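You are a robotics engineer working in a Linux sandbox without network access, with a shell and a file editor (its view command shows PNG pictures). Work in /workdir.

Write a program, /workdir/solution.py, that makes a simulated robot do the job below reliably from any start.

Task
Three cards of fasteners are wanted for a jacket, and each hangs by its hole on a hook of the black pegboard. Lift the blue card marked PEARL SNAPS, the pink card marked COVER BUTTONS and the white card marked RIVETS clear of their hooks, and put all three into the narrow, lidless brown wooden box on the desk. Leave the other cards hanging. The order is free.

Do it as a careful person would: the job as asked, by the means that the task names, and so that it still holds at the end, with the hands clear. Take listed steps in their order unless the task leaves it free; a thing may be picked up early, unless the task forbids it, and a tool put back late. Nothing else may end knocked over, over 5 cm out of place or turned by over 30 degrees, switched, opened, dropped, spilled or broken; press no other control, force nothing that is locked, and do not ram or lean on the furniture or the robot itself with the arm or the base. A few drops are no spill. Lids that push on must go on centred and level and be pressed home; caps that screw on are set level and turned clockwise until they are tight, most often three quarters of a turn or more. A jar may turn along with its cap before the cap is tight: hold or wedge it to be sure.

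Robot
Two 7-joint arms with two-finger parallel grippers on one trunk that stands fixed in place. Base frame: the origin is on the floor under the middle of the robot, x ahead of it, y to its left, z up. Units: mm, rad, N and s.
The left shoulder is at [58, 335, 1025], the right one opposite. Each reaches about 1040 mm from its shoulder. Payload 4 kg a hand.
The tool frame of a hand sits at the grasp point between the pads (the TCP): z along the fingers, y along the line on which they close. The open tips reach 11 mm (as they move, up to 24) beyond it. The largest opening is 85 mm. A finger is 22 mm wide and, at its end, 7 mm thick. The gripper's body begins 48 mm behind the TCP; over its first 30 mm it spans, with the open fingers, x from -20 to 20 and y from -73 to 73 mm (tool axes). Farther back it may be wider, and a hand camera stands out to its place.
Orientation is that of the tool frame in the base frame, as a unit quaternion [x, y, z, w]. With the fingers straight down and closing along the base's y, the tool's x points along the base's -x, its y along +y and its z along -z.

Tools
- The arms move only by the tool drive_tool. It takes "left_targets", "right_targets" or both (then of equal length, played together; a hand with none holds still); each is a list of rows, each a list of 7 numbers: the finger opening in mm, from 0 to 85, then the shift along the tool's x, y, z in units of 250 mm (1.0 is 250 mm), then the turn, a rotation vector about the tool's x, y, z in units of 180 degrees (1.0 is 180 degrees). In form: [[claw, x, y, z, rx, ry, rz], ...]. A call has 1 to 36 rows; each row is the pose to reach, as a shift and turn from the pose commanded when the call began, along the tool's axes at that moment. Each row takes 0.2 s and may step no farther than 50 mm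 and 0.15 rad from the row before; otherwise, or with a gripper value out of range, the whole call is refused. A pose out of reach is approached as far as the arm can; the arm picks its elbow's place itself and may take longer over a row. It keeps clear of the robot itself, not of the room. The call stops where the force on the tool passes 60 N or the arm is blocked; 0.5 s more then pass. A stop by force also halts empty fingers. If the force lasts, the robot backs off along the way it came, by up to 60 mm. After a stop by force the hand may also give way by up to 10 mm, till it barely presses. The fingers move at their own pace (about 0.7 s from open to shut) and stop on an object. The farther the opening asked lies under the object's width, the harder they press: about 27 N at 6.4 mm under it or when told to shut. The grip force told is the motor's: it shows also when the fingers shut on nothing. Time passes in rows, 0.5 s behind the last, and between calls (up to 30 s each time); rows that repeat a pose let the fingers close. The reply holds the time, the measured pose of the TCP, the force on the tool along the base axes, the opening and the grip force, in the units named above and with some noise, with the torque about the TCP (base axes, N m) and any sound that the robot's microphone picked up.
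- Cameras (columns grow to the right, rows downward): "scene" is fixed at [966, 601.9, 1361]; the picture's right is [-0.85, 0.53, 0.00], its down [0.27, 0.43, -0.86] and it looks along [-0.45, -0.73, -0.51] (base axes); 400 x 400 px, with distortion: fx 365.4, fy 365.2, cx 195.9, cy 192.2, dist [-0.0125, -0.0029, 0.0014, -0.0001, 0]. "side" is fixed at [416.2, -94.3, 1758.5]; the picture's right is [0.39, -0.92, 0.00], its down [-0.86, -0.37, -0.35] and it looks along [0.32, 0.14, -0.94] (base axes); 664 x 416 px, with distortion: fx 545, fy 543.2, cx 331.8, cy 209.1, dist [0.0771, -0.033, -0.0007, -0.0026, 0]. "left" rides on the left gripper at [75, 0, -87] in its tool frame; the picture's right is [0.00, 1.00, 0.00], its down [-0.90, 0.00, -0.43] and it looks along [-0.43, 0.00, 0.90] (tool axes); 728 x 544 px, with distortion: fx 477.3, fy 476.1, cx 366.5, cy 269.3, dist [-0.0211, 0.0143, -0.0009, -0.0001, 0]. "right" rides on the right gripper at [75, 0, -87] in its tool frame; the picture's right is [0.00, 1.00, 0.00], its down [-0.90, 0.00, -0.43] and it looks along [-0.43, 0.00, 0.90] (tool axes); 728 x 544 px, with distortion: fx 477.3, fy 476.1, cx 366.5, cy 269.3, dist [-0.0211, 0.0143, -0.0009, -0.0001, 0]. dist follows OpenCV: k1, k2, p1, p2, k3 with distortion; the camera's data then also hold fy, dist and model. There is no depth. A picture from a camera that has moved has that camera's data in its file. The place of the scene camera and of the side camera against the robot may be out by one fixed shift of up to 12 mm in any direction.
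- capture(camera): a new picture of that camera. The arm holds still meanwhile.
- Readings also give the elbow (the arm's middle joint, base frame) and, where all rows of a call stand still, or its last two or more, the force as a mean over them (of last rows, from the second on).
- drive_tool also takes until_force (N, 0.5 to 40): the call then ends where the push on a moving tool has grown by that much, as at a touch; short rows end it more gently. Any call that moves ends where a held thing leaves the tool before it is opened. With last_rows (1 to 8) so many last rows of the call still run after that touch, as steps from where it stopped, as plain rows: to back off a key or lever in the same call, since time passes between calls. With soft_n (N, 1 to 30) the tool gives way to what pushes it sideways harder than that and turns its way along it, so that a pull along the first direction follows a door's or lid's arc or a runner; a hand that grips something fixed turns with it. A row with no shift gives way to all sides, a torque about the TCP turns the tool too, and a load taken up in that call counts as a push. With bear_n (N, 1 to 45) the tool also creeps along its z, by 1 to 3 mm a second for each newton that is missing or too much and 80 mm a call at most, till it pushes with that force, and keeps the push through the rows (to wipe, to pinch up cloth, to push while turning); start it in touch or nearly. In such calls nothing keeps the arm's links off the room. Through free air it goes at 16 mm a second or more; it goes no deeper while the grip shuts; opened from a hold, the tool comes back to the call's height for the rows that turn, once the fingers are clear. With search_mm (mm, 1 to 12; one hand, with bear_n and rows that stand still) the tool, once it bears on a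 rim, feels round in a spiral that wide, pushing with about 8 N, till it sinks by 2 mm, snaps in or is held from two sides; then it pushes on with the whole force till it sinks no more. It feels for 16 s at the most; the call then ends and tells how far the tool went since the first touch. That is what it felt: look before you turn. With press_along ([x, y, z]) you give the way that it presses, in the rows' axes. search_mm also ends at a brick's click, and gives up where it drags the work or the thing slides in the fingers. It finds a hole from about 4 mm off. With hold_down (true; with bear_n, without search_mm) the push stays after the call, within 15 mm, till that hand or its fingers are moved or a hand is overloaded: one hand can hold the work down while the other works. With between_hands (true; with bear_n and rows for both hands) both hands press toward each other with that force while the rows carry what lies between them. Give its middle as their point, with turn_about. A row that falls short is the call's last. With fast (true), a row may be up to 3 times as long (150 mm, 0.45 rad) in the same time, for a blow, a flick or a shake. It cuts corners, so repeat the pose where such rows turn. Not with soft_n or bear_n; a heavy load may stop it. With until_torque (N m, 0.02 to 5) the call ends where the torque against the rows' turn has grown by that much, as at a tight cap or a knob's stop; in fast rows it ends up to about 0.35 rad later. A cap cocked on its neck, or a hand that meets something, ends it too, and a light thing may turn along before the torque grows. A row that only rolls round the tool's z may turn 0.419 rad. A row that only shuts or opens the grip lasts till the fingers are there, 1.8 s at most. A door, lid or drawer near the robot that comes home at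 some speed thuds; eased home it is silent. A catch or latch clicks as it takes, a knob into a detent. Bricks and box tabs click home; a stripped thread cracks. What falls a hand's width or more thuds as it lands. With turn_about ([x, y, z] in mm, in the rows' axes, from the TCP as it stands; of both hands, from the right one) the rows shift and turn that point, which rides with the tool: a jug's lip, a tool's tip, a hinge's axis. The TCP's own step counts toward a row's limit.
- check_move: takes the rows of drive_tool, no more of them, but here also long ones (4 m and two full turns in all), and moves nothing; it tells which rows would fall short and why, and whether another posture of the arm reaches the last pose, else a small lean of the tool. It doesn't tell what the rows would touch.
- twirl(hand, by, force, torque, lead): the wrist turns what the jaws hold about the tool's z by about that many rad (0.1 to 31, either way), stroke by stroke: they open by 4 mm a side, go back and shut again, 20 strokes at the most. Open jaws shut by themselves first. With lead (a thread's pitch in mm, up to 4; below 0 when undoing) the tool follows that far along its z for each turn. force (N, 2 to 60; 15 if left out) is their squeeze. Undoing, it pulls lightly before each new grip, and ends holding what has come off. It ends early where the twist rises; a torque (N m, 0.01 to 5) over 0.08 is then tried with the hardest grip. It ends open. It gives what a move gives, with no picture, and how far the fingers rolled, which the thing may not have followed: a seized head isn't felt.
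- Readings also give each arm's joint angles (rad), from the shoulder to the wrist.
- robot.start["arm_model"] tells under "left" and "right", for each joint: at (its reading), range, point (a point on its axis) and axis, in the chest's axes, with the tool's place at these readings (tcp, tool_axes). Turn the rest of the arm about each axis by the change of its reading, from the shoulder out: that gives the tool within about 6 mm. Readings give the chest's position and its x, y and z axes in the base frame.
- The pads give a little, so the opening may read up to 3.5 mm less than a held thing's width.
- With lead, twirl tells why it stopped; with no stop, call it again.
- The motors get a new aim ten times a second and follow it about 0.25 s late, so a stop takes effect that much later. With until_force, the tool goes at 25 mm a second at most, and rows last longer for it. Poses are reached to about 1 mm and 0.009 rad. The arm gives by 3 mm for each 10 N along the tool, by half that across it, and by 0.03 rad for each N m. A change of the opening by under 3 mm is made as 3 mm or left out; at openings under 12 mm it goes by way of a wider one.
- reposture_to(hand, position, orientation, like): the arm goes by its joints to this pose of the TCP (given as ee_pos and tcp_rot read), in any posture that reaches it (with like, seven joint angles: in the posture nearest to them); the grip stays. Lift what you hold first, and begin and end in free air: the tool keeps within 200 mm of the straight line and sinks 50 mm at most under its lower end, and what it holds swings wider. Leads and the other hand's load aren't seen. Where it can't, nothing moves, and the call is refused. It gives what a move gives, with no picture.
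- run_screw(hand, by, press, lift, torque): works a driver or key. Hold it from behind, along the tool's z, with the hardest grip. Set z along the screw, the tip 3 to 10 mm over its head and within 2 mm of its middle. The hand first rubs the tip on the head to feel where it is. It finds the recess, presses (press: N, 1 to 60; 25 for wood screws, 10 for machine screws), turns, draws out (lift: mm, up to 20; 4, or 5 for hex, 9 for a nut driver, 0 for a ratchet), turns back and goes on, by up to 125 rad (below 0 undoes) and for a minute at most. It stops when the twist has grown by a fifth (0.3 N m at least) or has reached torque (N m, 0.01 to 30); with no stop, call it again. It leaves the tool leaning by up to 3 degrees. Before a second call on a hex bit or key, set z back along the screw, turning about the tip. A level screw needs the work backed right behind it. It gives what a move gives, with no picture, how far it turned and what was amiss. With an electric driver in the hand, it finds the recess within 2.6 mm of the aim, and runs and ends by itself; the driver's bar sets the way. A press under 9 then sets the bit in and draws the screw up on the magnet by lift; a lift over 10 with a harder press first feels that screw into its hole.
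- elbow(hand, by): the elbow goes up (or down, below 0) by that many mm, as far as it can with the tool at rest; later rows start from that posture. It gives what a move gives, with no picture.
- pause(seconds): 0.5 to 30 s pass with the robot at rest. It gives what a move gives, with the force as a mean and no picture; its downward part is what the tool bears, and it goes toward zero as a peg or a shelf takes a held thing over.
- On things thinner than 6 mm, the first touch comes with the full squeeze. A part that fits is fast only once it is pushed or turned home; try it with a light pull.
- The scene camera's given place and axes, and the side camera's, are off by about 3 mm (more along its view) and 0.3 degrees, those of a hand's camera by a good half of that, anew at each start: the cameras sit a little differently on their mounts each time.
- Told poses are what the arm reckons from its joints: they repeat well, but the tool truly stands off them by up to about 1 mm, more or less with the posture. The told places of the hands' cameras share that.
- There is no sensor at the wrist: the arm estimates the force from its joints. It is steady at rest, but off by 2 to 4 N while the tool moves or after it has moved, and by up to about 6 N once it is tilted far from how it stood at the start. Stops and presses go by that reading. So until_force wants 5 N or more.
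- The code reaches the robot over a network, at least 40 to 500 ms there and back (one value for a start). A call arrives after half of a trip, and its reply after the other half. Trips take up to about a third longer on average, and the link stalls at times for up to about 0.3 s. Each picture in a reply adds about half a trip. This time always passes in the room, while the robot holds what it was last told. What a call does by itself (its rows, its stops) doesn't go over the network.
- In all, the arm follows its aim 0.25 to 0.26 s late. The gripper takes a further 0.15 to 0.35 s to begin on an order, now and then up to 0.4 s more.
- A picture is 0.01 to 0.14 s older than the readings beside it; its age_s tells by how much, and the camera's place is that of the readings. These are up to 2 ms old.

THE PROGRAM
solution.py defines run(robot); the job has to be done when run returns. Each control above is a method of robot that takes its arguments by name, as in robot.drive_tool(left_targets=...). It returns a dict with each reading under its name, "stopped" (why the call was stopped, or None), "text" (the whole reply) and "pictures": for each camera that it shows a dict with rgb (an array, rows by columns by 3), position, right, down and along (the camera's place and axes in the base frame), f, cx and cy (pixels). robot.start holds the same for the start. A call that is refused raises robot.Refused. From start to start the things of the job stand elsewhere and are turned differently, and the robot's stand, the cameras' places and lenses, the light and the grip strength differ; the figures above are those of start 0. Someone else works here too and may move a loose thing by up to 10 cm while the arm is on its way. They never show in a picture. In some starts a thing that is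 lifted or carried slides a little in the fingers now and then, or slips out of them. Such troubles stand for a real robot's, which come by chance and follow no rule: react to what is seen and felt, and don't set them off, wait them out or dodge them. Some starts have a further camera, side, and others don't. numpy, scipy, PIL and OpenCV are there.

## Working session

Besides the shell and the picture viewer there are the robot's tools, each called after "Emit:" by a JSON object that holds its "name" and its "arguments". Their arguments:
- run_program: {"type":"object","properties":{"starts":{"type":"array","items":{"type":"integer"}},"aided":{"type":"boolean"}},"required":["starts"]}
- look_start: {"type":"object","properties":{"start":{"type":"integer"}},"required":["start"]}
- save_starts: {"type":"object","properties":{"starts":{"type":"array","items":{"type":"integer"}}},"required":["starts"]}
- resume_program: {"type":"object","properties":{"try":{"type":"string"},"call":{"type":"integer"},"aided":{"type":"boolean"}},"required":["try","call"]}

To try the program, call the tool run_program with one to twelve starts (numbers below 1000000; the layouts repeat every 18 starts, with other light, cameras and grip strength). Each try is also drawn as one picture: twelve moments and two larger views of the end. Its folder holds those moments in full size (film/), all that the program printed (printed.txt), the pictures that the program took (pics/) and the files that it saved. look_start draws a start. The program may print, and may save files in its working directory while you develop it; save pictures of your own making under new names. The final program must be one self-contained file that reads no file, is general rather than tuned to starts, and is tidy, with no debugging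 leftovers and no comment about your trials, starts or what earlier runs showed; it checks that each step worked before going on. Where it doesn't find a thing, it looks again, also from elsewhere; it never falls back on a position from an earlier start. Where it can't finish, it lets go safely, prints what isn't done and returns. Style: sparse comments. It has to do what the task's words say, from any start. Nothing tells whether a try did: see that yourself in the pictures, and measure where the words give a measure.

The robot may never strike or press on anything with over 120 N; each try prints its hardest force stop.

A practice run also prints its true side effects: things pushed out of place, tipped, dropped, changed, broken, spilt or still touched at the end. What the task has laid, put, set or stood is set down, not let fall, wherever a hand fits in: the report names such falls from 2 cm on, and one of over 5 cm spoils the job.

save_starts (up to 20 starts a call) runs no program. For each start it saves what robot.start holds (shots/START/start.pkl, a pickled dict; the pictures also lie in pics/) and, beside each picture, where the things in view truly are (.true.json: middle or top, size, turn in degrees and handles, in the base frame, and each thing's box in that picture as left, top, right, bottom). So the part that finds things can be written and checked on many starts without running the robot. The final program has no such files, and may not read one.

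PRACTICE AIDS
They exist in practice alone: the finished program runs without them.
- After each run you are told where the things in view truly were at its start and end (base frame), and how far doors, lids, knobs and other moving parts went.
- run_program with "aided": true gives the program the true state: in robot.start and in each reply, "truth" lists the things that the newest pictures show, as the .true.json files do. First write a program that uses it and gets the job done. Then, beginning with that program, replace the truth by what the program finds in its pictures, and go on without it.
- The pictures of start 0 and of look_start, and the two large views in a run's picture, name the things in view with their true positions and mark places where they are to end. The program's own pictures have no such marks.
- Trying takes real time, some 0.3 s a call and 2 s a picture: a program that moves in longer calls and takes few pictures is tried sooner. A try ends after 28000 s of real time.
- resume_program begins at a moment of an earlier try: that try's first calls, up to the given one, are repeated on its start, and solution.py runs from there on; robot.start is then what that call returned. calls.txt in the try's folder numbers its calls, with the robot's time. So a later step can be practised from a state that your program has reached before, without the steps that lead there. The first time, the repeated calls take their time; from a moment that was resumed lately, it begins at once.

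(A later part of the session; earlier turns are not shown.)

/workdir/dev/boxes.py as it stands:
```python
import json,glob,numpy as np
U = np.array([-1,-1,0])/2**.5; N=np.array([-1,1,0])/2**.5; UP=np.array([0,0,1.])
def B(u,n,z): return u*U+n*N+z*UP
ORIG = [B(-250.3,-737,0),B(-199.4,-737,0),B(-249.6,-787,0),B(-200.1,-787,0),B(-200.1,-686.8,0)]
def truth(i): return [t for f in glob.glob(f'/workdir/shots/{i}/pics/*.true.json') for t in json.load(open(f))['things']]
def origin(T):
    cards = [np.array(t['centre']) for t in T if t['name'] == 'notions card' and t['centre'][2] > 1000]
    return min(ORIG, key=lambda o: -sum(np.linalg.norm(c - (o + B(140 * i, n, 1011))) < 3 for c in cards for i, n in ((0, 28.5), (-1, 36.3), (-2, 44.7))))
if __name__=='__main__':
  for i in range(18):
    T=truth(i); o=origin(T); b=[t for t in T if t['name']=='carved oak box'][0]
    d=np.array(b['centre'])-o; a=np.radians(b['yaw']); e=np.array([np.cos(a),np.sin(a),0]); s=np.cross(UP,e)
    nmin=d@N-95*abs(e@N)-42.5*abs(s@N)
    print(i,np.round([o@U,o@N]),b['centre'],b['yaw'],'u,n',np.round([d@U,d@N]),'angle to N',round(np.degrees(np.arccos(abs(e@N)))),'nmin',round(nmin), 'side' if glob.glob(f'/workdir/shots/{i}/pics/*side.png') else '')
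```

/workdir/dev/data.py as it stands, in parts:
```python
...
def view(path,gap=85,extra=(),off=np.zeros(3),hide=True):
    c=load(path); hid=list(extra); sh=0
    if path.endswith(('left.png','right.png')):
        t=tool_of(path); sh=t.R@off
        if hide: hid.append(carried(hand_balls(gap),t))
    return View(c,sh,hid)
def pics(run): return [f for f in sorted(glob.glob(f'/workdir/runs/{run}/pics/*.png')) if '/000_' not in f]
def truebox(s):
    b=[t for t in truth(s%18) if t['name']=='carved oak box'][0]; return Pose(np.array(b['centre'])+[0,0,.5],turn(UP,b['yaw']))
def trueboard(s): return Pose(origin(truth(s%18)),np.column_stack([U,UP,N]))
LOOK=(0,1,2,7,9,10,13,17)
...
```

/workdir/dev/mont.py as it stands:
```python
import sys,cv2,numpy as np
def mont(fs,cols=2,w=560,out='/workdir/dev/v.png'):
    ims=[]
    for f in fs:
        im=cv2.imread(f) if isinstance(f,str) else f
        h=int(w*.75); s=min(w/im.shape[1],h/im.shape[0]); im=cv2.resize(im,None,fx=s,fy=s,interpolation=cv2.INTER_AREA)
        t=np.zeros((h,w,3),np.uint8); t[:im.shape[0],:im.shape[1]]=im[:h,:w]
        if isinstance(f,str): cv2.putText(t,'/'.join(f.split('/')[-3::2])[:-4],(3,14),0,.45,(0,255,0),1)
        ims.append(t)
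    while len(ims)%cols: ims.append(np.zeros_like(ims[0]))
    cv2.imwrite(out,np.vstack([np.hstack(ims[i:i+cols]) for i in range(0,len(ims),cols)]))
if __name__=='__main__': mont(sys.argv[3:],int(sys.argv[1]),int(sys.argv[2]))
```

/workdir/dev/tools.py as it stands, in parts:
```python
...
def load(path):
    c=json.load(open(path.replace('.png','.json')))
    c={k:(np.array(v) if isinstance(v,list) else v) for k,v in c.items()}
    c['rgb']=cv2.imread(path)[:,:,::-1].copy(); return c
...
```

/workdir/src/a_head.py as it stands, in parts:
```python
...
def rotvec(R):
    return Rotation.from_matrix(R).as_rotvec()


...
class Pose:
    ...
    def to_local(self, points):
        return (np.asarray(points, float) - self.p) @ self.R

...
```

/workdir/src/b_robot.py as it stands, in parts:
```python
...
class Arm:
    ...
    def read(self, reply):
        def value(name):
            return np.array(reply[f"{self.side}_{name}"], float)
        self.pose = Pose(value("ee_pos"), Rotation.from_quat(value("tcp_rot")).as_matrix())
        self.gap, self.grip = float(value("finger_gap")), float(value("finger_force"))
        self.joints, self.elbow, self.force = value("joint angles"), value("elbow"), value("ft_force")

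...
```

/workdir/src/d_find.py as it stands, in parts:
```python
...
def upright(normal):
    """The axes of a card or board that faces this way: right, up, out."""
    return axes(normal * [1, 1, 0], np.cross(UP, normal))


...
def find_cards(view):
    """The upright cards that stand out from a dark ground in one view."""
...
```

View /workdir/dev/v.png

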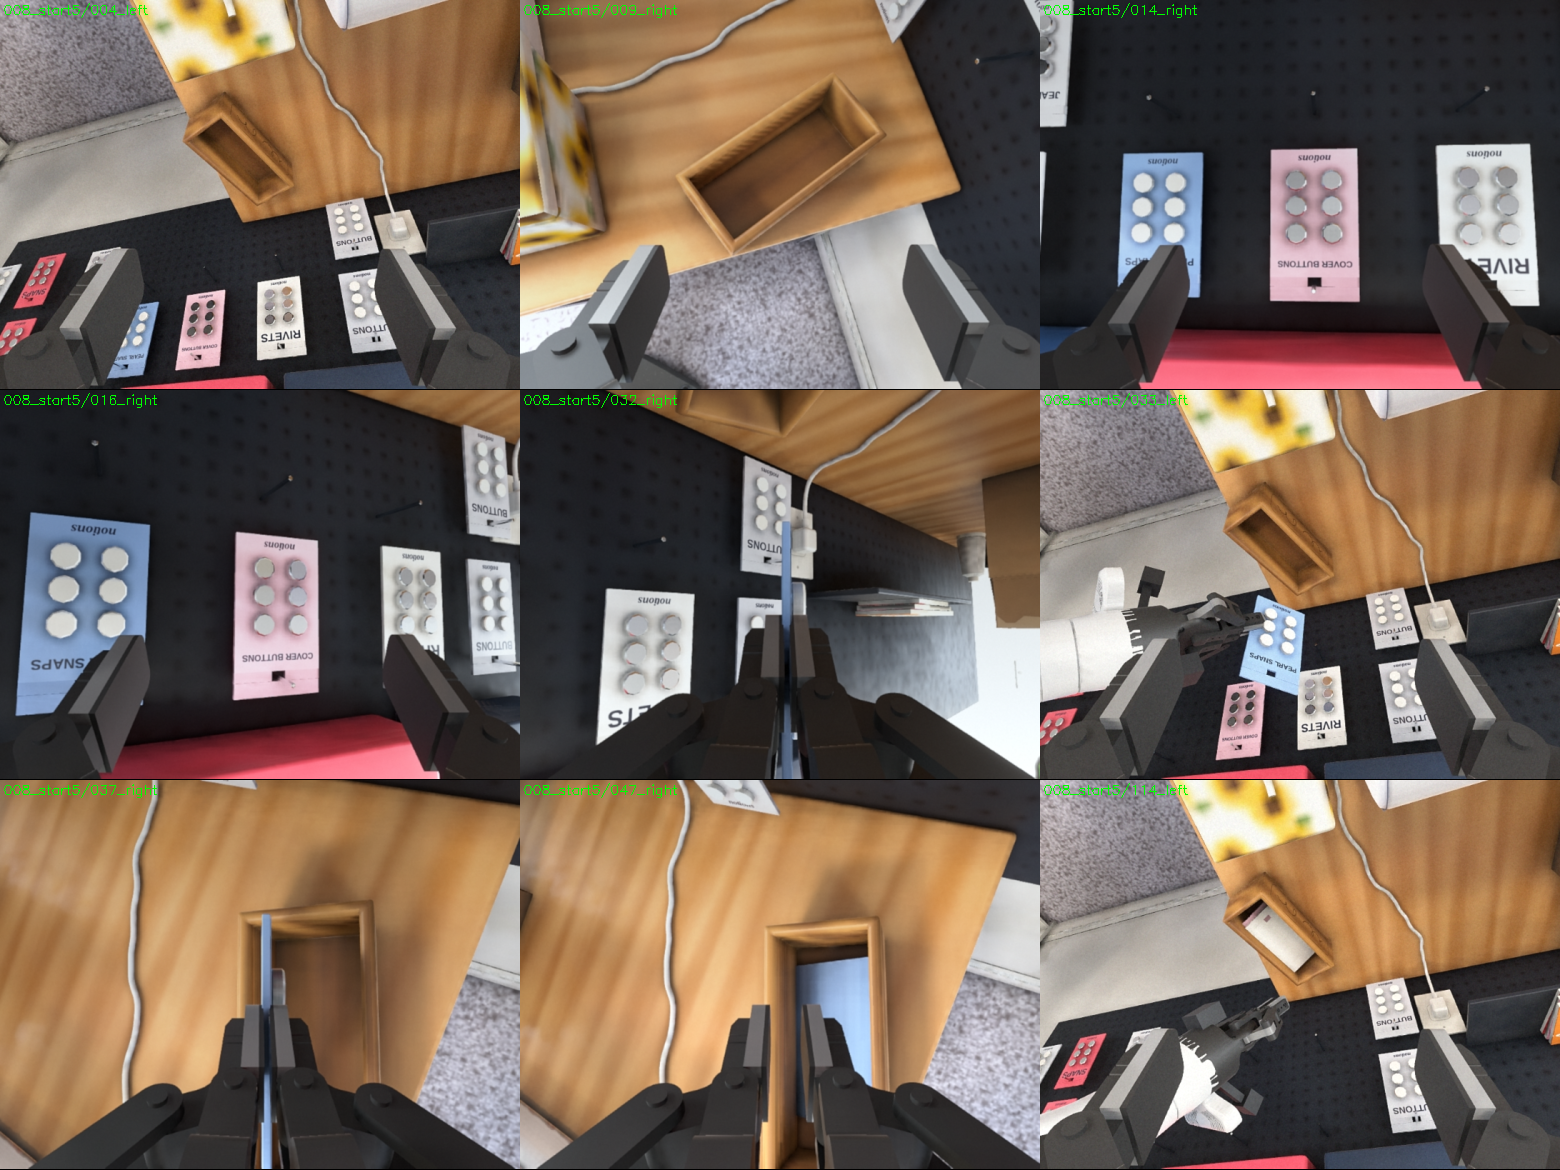

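```bash
cd /workdir && cat dev/g1.py; cat dev/e11.py | head -60; python3 dev/mont.py 4 400 $(for s in 0 1 2 7 9 10 13 17; do ls runs/009_start$s/pics/*left.png | tail -1; done) $(for s in 0 7; do ls runs/009_start$s/pics/*right.png | tail -4; done); python3 -c "
exec(open('dev/data.py').read())
for s in range(18):
    b=truebox(s); print(s,b.p,round(np.degrees(np.arctan2(b.R[1,0],b.R[0,0]))),trueboard(s).p,trueboard(s).to_local(b.p),[np.array(t['centre']) for t in truth(s) if t['name']=='sunflower sewing box'][:1])
"
```

```text
exec(open('/workdir/dev/data.py').read())
def block(frame, lo, hi):
    lo, hi = np.array(lo, float), np.array(hi, float)
    return Pose(frame.to_world((lo + hi) / 2), frame.R), (hi - lo) / 2
board=Pose(np.zeros(3),np.column_stack([U,UP,N]))
def grasp_axes(th, beta=32):
    w = -U * math.cos(math.radians(th)) - N * math.sin(math.radians(th))
    return axes(w * math.cos(math.radians(beta)) - UP * math.sin(math.radians(beta)), -UP), w
def seq(n0,th,phi,nh,ov,deep):
    def open_pose(th, ov, side):
        R0, w0 = grasp_axes(th); y = R0[:, 1] * np.sign(R0[:, 1] @ N)
        return Pose(B(37.5, n0 - 0.8, 987) + y * (42.5 - side) + w0 * ov - R0[:, 2] * tip_reach(85), R0)
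    R1,w1=grasp_axes(phi); end = Pose(B(0, nh, 987) - w1 * (37.5 - deep) - R1[:, 2] * 24.3, R1)
    a=open_pose(th,ov,2)
    return [(open_pose(th+8,-25,6),85),(open_pose(th+6,5,6),85)]+[(a.blend(end,t),85-82*t) for t in np.linspace(0,1,6)]
obs={'board':[block(board,[-900,0,-100],[900,2000,0])],'nb':[block(board,[102.5,946,43],[177.5,1076,47]),block(board,[138,1058,0],[142,1066,60])],
 'hooks':[block(board,[u-2,z-3,0],[u+2,z+3,60]) for u in (0,140) for z in (902,1062)],'low':[block(board,[102.5,786,26],[177.5,916,30])],'tray':[block(board,[-900,1108,0],[240,1285,83])]}
for a in [(28.5,52,47,40,15,26),(28.5,52,47,32,15,26),(28.5,52,50,33,15,26),(28.5,48,45,31,15,26),(28.5,52,52,34,15,28),(28.5,56,52,34,15,26),(36.3,40,36,39,18,24),(44.7,38,34,46,20,24)]:
    print(a,{k:np.round([clearance(carried(hand_balls(g),p),b) for p,g in seq(*a)]).astype(int).tolist() if k in('board','nb') else round(min(clearance(carried(hand_balls(g),p),b) for p,g in seq(*a))) for k,b in obs.items()})
exec(open('/workdir/dev/data.py').read())
OFF=pickle.load(open('dev/off.pkl','rb'))
for s in LOOK:
    b=trueboard(s); p=pics(f'009_start{s}'); V=[view(f,off=OFF[s,'right']) for f in p[2:]]; out=[]
    for pair,c in (((1,2),[0,1011.4,28.5]),((0,3),[-280,1011.6,44.7]),((0,2),[0,1011.4,28.5])):
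        W=[V[i] for i in pair]; cs=[x for x in find_cards(W[0]) if np.linalg.norm(b.to_local(x.p)-c)<30]
        x=fit_hanging(W[::-1],cs[0],(1.5,1,.5,.25)); pl,a=board_behind(W,[x])
        out+=[b.to_local(x.p)-c,np.array([b.to_local(pl.p)[2],np.degrees(rotvec(b.R.T@pl.R))[1],a*10]),'|']
    print(s,*out)
P='/workdir/runs/008_start5/pics/'; b=truebox(5)
def err(p,b): return np.array([*b.to_local(p.p),np.degrees(np.arcsin(p.R[:,0]@b.R[:,1]*np.sign(p.R[:,0]@b.R[:,0])))])
w=np.array([-.53,0,.848]); up=np.array([-.848,0,-.53]); nominal=Pose(np.array([-26,0,21.]),np.column_stack([-w,up,np.cross(-w,up)]))
for r,l in ((32,33),(66,67),(99,100)):
    t=tool_of(P+'%03d_right.png'%r); L=view(P+'%03d_left.png'%l,off=OFF[5,'left'],extra=[carried(hand_balls(3),t)])
    o=lambda e:card_outline(e,0)
    c=fit([L],o,t@nominal,[shift(t.R[:,0]),shift(t.R[:,2]),spin(t.R[:,1],50)],(5,3,2,1,.5))
    print(t.to_local(c.p),np.degrees(rotvec(nominal.R.T@t.R.T@c.R)),support(L,o,c,.12))
for r in (37,71,104,47,81,113):
    f=P+'%03d_right.png'%r; t=tool_of(f); balls=card_balls(t@nominal); balls[:,3]=6
    R=view(f,gap=3 if r in(37,71,104) else 12,off=OFF[5,'right'],extra=[balls])
    print(r,*[err(fit_box([R],Pose(b.p+d,b.R@turn(UP,a))),b) for d,a in (([0,0,0],0),([4,-4,0],2),([-6,-3,0],-3))],support(R,box_outline,b,.03),support(R,box_outline,b.shifted([20,10,0]),.03))
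    if r in (47,81,113):
      for v in (R,view(P+'%03d_left.png'%(r+1),off=OFF[5,'left'])):
        a=v.flatten(b.shifted(UP*-5),(55,22),3).reshape(-1,3); a=a[~np.isnan(a[:,0])]; k=a[~wooden(a)]
        print('    ',len(a),len(k),np.median(k,0)*100,colour_name(np.median(k,0)))
0 [737.   78.  793.5] -41 [ 698.1 -344.1    0. ] [-326.   793.5  271. ] [array([516., 290., 810.])]
1 [733.  -74.  793.5] -75 [ 662.1 -380.1    0. ] [-266.6  793.5  166.4] [array([481., 255., 810.])]
2 [826.  -74.  793.5] 49 [ 733. -380.    0.] [-282.1  793.5  150.6] [array([552., 255., 810.])]
3 [720.  -50.  793.5] -43 [ 698. -415.    0.] [-273.7  793.5  242.5] [array([516., 219., 810.])]
4 [752.  -26.  793.5] 110 [ 662.1 -380.1    0. ] [-314.   793.5  186.9] [array([481., 255., 810.])]
5 [660.   -4.  793.5] 157 [ 627.1 -344.1    0. ] [-263.8  793.5  217.3] [array([445., 290., 810.])]
6 [739.  -32.  793.5] 131 [ 698.1 -344.1    0. ] [-249.6  793.5  191.8] [array([516., 290., 810.])]
7 [729.  -39.  793.5] 83 [ 627.1 -344.1    0. ] [-287.8  793.5  143.7] [array([445., 290., 810.])]
8 [654.    2.  793.5] 120 [ 662.1 -380.1    0. ] [-264.5  793.5  276. ] [array([481., 255., 810.])]
9 [689.  -23.  793.5] 162 [ 698. -415.    0.] [-270.8  793.5  283.5] [array([516., 219., 810.])]
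10 [ 788.  -125.   793.5] 45 [ 662.1 -380.1    0. ] [-269.4  793.5   91.4] [array([481., 255., 810.])]
11 [709.  -45.  793.5] -40 [ 662.1 -380.1    0. ] [-270.1  793.5  203.8] [array([481., 255., 810.])]
12 [733.  -40.  793.5] -159 [ 662.1 -380.1    0. ] [-290.6  793.5  190.4] [array([481., 255., 810.])]
13 [754.   39.  793.5] 102 [ 733. -380.    0.] [-311.1  793.5  281.4] [array([552., 255., 810.])]
14 [721.  -57.  793.5] -72 [ 698. -415.    0.] [-269.4  793.5  236.9] [array([516., 219., 810.])]
15 [746.  -42.  793.5] -176 [ 662.1 -380.1    0. ] [-298.4  793.5  179.8] [array([481., 255., 810.])]
16 [764.  -10.  793.5] -19 [ 698.1 -344.1    0. ] [-282.9  793.5  189.7] [array([516., 290., 810.])]
17 [723.  -35.  793.5] 112 [ 627.1 -344.1    0. ] [-286.4  793.5  150.8] [array([445., 290., 810.])]
```

View /workdir/dev/v.png

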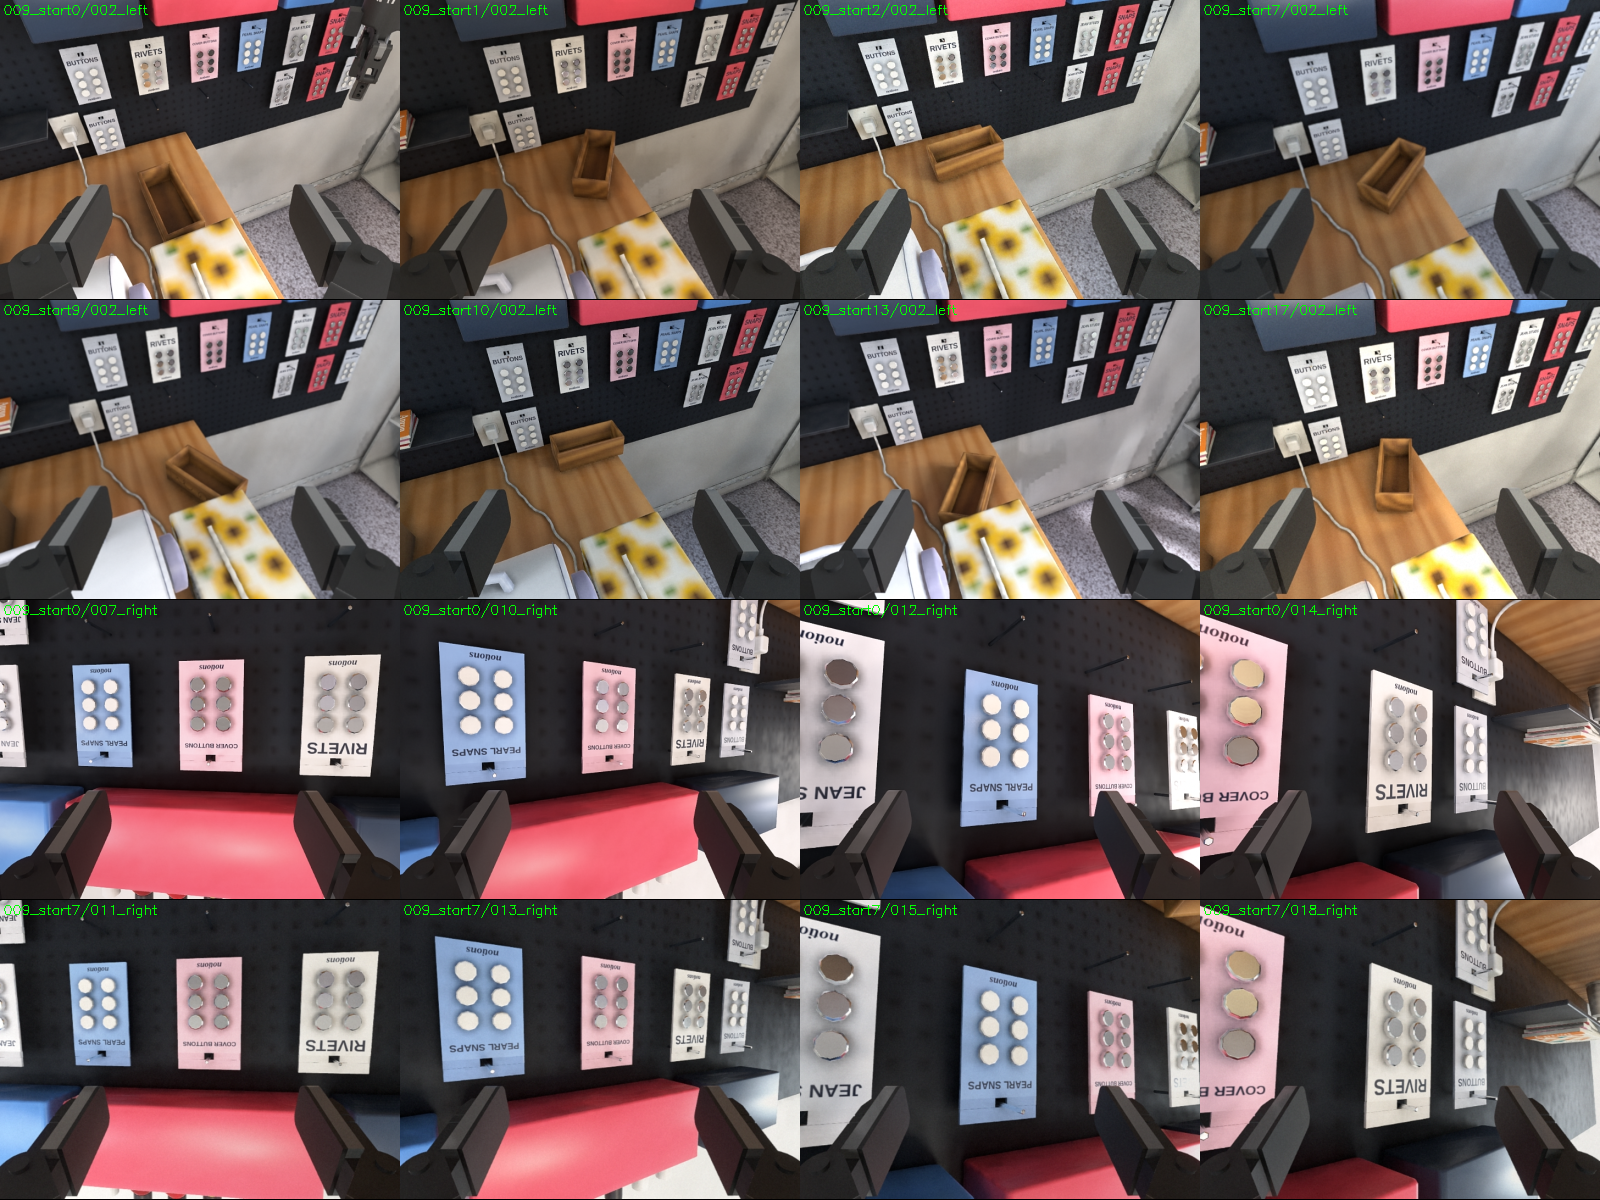

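```bash
cd /workdir && cat > dev/e12.py <<'E'
exec(open('/workdir/dev/data.py').read())
OFF=pickle.load(open('dev/off.pkl','rb'))
def rough_board(view, cards):
    places = np.array([card.p for card in cards])
    out = np.array([*np.linalg.svd(places[:, :2] - places[:, :2].mean(axis=0))[2][1], 0])
    R = upright(out * np.sign(out @ (view.eye.p - places[0])))
    return Pose(places.mean(axis=0) - R[:, 2] * 38, R)
for s in LOOK:
    b=trueboard(s); p=pics(f'009_start{s}'); L=view(p[0],off=OFF[s,'left']); t=time.time(); cs=find_cards(L); t=time.time()-t
    r=rough_board(L,cs)
    print(s,len(cs),round(t,1),b.to_local(r.p),np.degrees(rotvec(b.R.T@r.R))[1].round(1),'yaws',np.array([np.degrees(rotvec(b.R.T@c.R))[1] for c in cs]))
    print('   ',[(b.to_local(c.p).round().astype(int).tolist()) for c in cs])
for t in truth(0):
    if 'card' not in t['name'] and 'paint' not in t['name']: print(t['name'],trueboard(0).to_local(t['centre']),t.get('size'),t.get('yaw'),t.get('foot_top_z'))
E
python3 dev/e12.py; python3 -c "
exec(open('dev/data.py').read())
names={}
for s in range(18):
  for t in truth(s):
    if 'card' not in t['name'] and 'paint' not in t['name']: names.setdefault(t['name'],(trueboard(s).to_local(t['centre']),t.get('size'),t.get('yaw'),t.get('foot_top_z')))
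for k,v in names.items(): print(k,v)
"
```

```text
0 7 2.9 [-146.8  970.     2.9] 0.1 yaws [ 1.4 -0.4  1.2  1.6  0.9  0.9  0.2]
    [[129, 858, 35], [-424, 1014, 33], [-285, 1016, 51], [-146, 1014, 41], [-7, 1014, 32], [130, 1016, 50], [-424, 858, 44]]
1 4 2.9 [-315.3  976.2    4.3] -1.1 yaws [-0.5  0.6  0.6  0.6]
    [[-420, 1015, 33], [-281, 1016, 50], [-143, 1015, 42], [-420, 859, 44]]
2 7 1.6 [-142.1  970.1    4.1] -0.1 yaws [1.4 0.5 0.7 1.6 1.3 0.8 0.2]
    [[133, 860, 38], [-419, 1012, 33], [-281, 1015, 50], [-141, 1014, 41], [-3, 1015, 34], [135, 1017, 51], [-418, 857, 46]]
7 4 4.5 [-316.4  974.7   11.6] -1.2 yaws [-0.7  0.8  0.8  0.5]
    [[-420, 1013, 40], [-283, 1015, 59], [-145, 1013, 49], [-421, 858, 50]]
9 4 2.5 [-314.9  978.     8.3] -1.9 yaws [-0.5  0.1  0.2 -0.2]
    [[-419, 1017, 40], [-282, 1019, 56], [-144, 1018, 48], [-419, 858, 42]]
10 7 3.3 [-143.3  968.5    3.6] 0.1 yaws [ 0.5  0.1  1.7  1.   1.1  0.7 -0.5]
    [[130, 857, 39], [-421, 1012, 34], [-282, 1015, 52], [-144, 1014, 42], [-5, 1013, 34], [-421, 857, 45], [139, 1012, 46]]
13 7 2.1 [-143.1  974.     2.5] -0.2 yaws [ 0.5 -0.3  0.7  0.8  0.3  0.  -0.9]
    [[131, 862, 36], [-420, 1019, 32], [-282, 1020, 51], [-142, 1018, 40], [-3, 1017, 31], [133, 1019, 51], [-420, 863, 42]]
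17 7 3.8 [-145.1  974.     4.7] -0.2 yaws [0.4 0.  1.4 0.3 0.5 0.2 1. ]
    [[128, 865, 39], [-421, 1016, 34], [-283, 1019, 53], [-144, 1018, 42], [-5, 1018, 34], [130, 1021, 53], [-420, 861, 44]]
carved oak box [-326.  793.  271.] [190.0, 85.0, 67.0] -41.0 [760.0, 827.0]
sewing box lid [-319.6  872.   577.2] None None None
sewing machine handwheel [-419.3  950.   517.1] None None None
sunflower sewing box [-319.6  810.   577.2] [350.0, 150.0, 100.0] 135.0 [760.0, 860.0]
sewing machine stitch dial [-495.   860.   604.1] None None None
sewing machine power switch [-484.4  790.   614.7] None None None
carved oak box [-326.  793.  271.] [190.0, 85.0, 67.0] -41.0 [760.0, 827.0]
sewing box lid [-319.6  872.   577.2] None None None
sewing machine handwheel [-419.3  950.   517.1] None None None
sunflower sewing box [-319.6  810.   577.2] [350.0, 150.0, 100.0] 135.0 [760.0, 860.0]
sewing machine stitch dial [-495.   860.   604.1] None None None
sewing machine power switch [-484.4  790.   614.7] None None None
carved oak box [-326.  793.  271.] [190.0, 85.0, 67.0] -41.0 [760.0, 827.0]
sewing box lid [-319.6  872.   577.2] None None None
sewing machine handwheel [-419.3  950.   517.1] None None None
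sunflower sewing box [-319.6  810.   577.2] [350.0, 150.0, 100.0] 135.0 [760.0, 860.0]
sewing machine stitch dial [-495.   860.   604.1] None None None
sewing machine power switch [-484.4  790.   614.7] None None None
carved oak box [-326.  793.  271.] [190.0, 85.0, 67.0] -41.0 [760.0, 827.0]
sewing box lid [-319.6  872.   577.2] None None None
sewing machine handwheel [-419.3  950.   517.1] None None None
sunflower sewing box [-319.6  810.   577.2] [350.0, 150.0, 100.0] 135.0 [760.0, 860.0]
sewing machine stitch dial [-495.   860.   604.1] None None None
sewing machine power switch [-484.4  790.   614.7] None None None
carved oak box (array([-326.,  793.,  271.]), [190.0, 85.0, 67.0], -41.0, [760.0, 827.0])
sewing box lid (array([-319.6,  872. ,  577.2]), None, None, None)
sewing machine handwheel (array([-419.3,  950. ,  517.1]), None, None, None)
sunflower sewing box (array([-319.6,  810. ,  577.2]), [350.0, 150.0, 100.0], 135.0, [760.0, 860.0])
sewing machine stitch dial (array([-495. ,  860. ,  604.1]), None, None, None)
sewing machine power switch (array([-484.4,  790. ,  614.7]), None, None, None)
```

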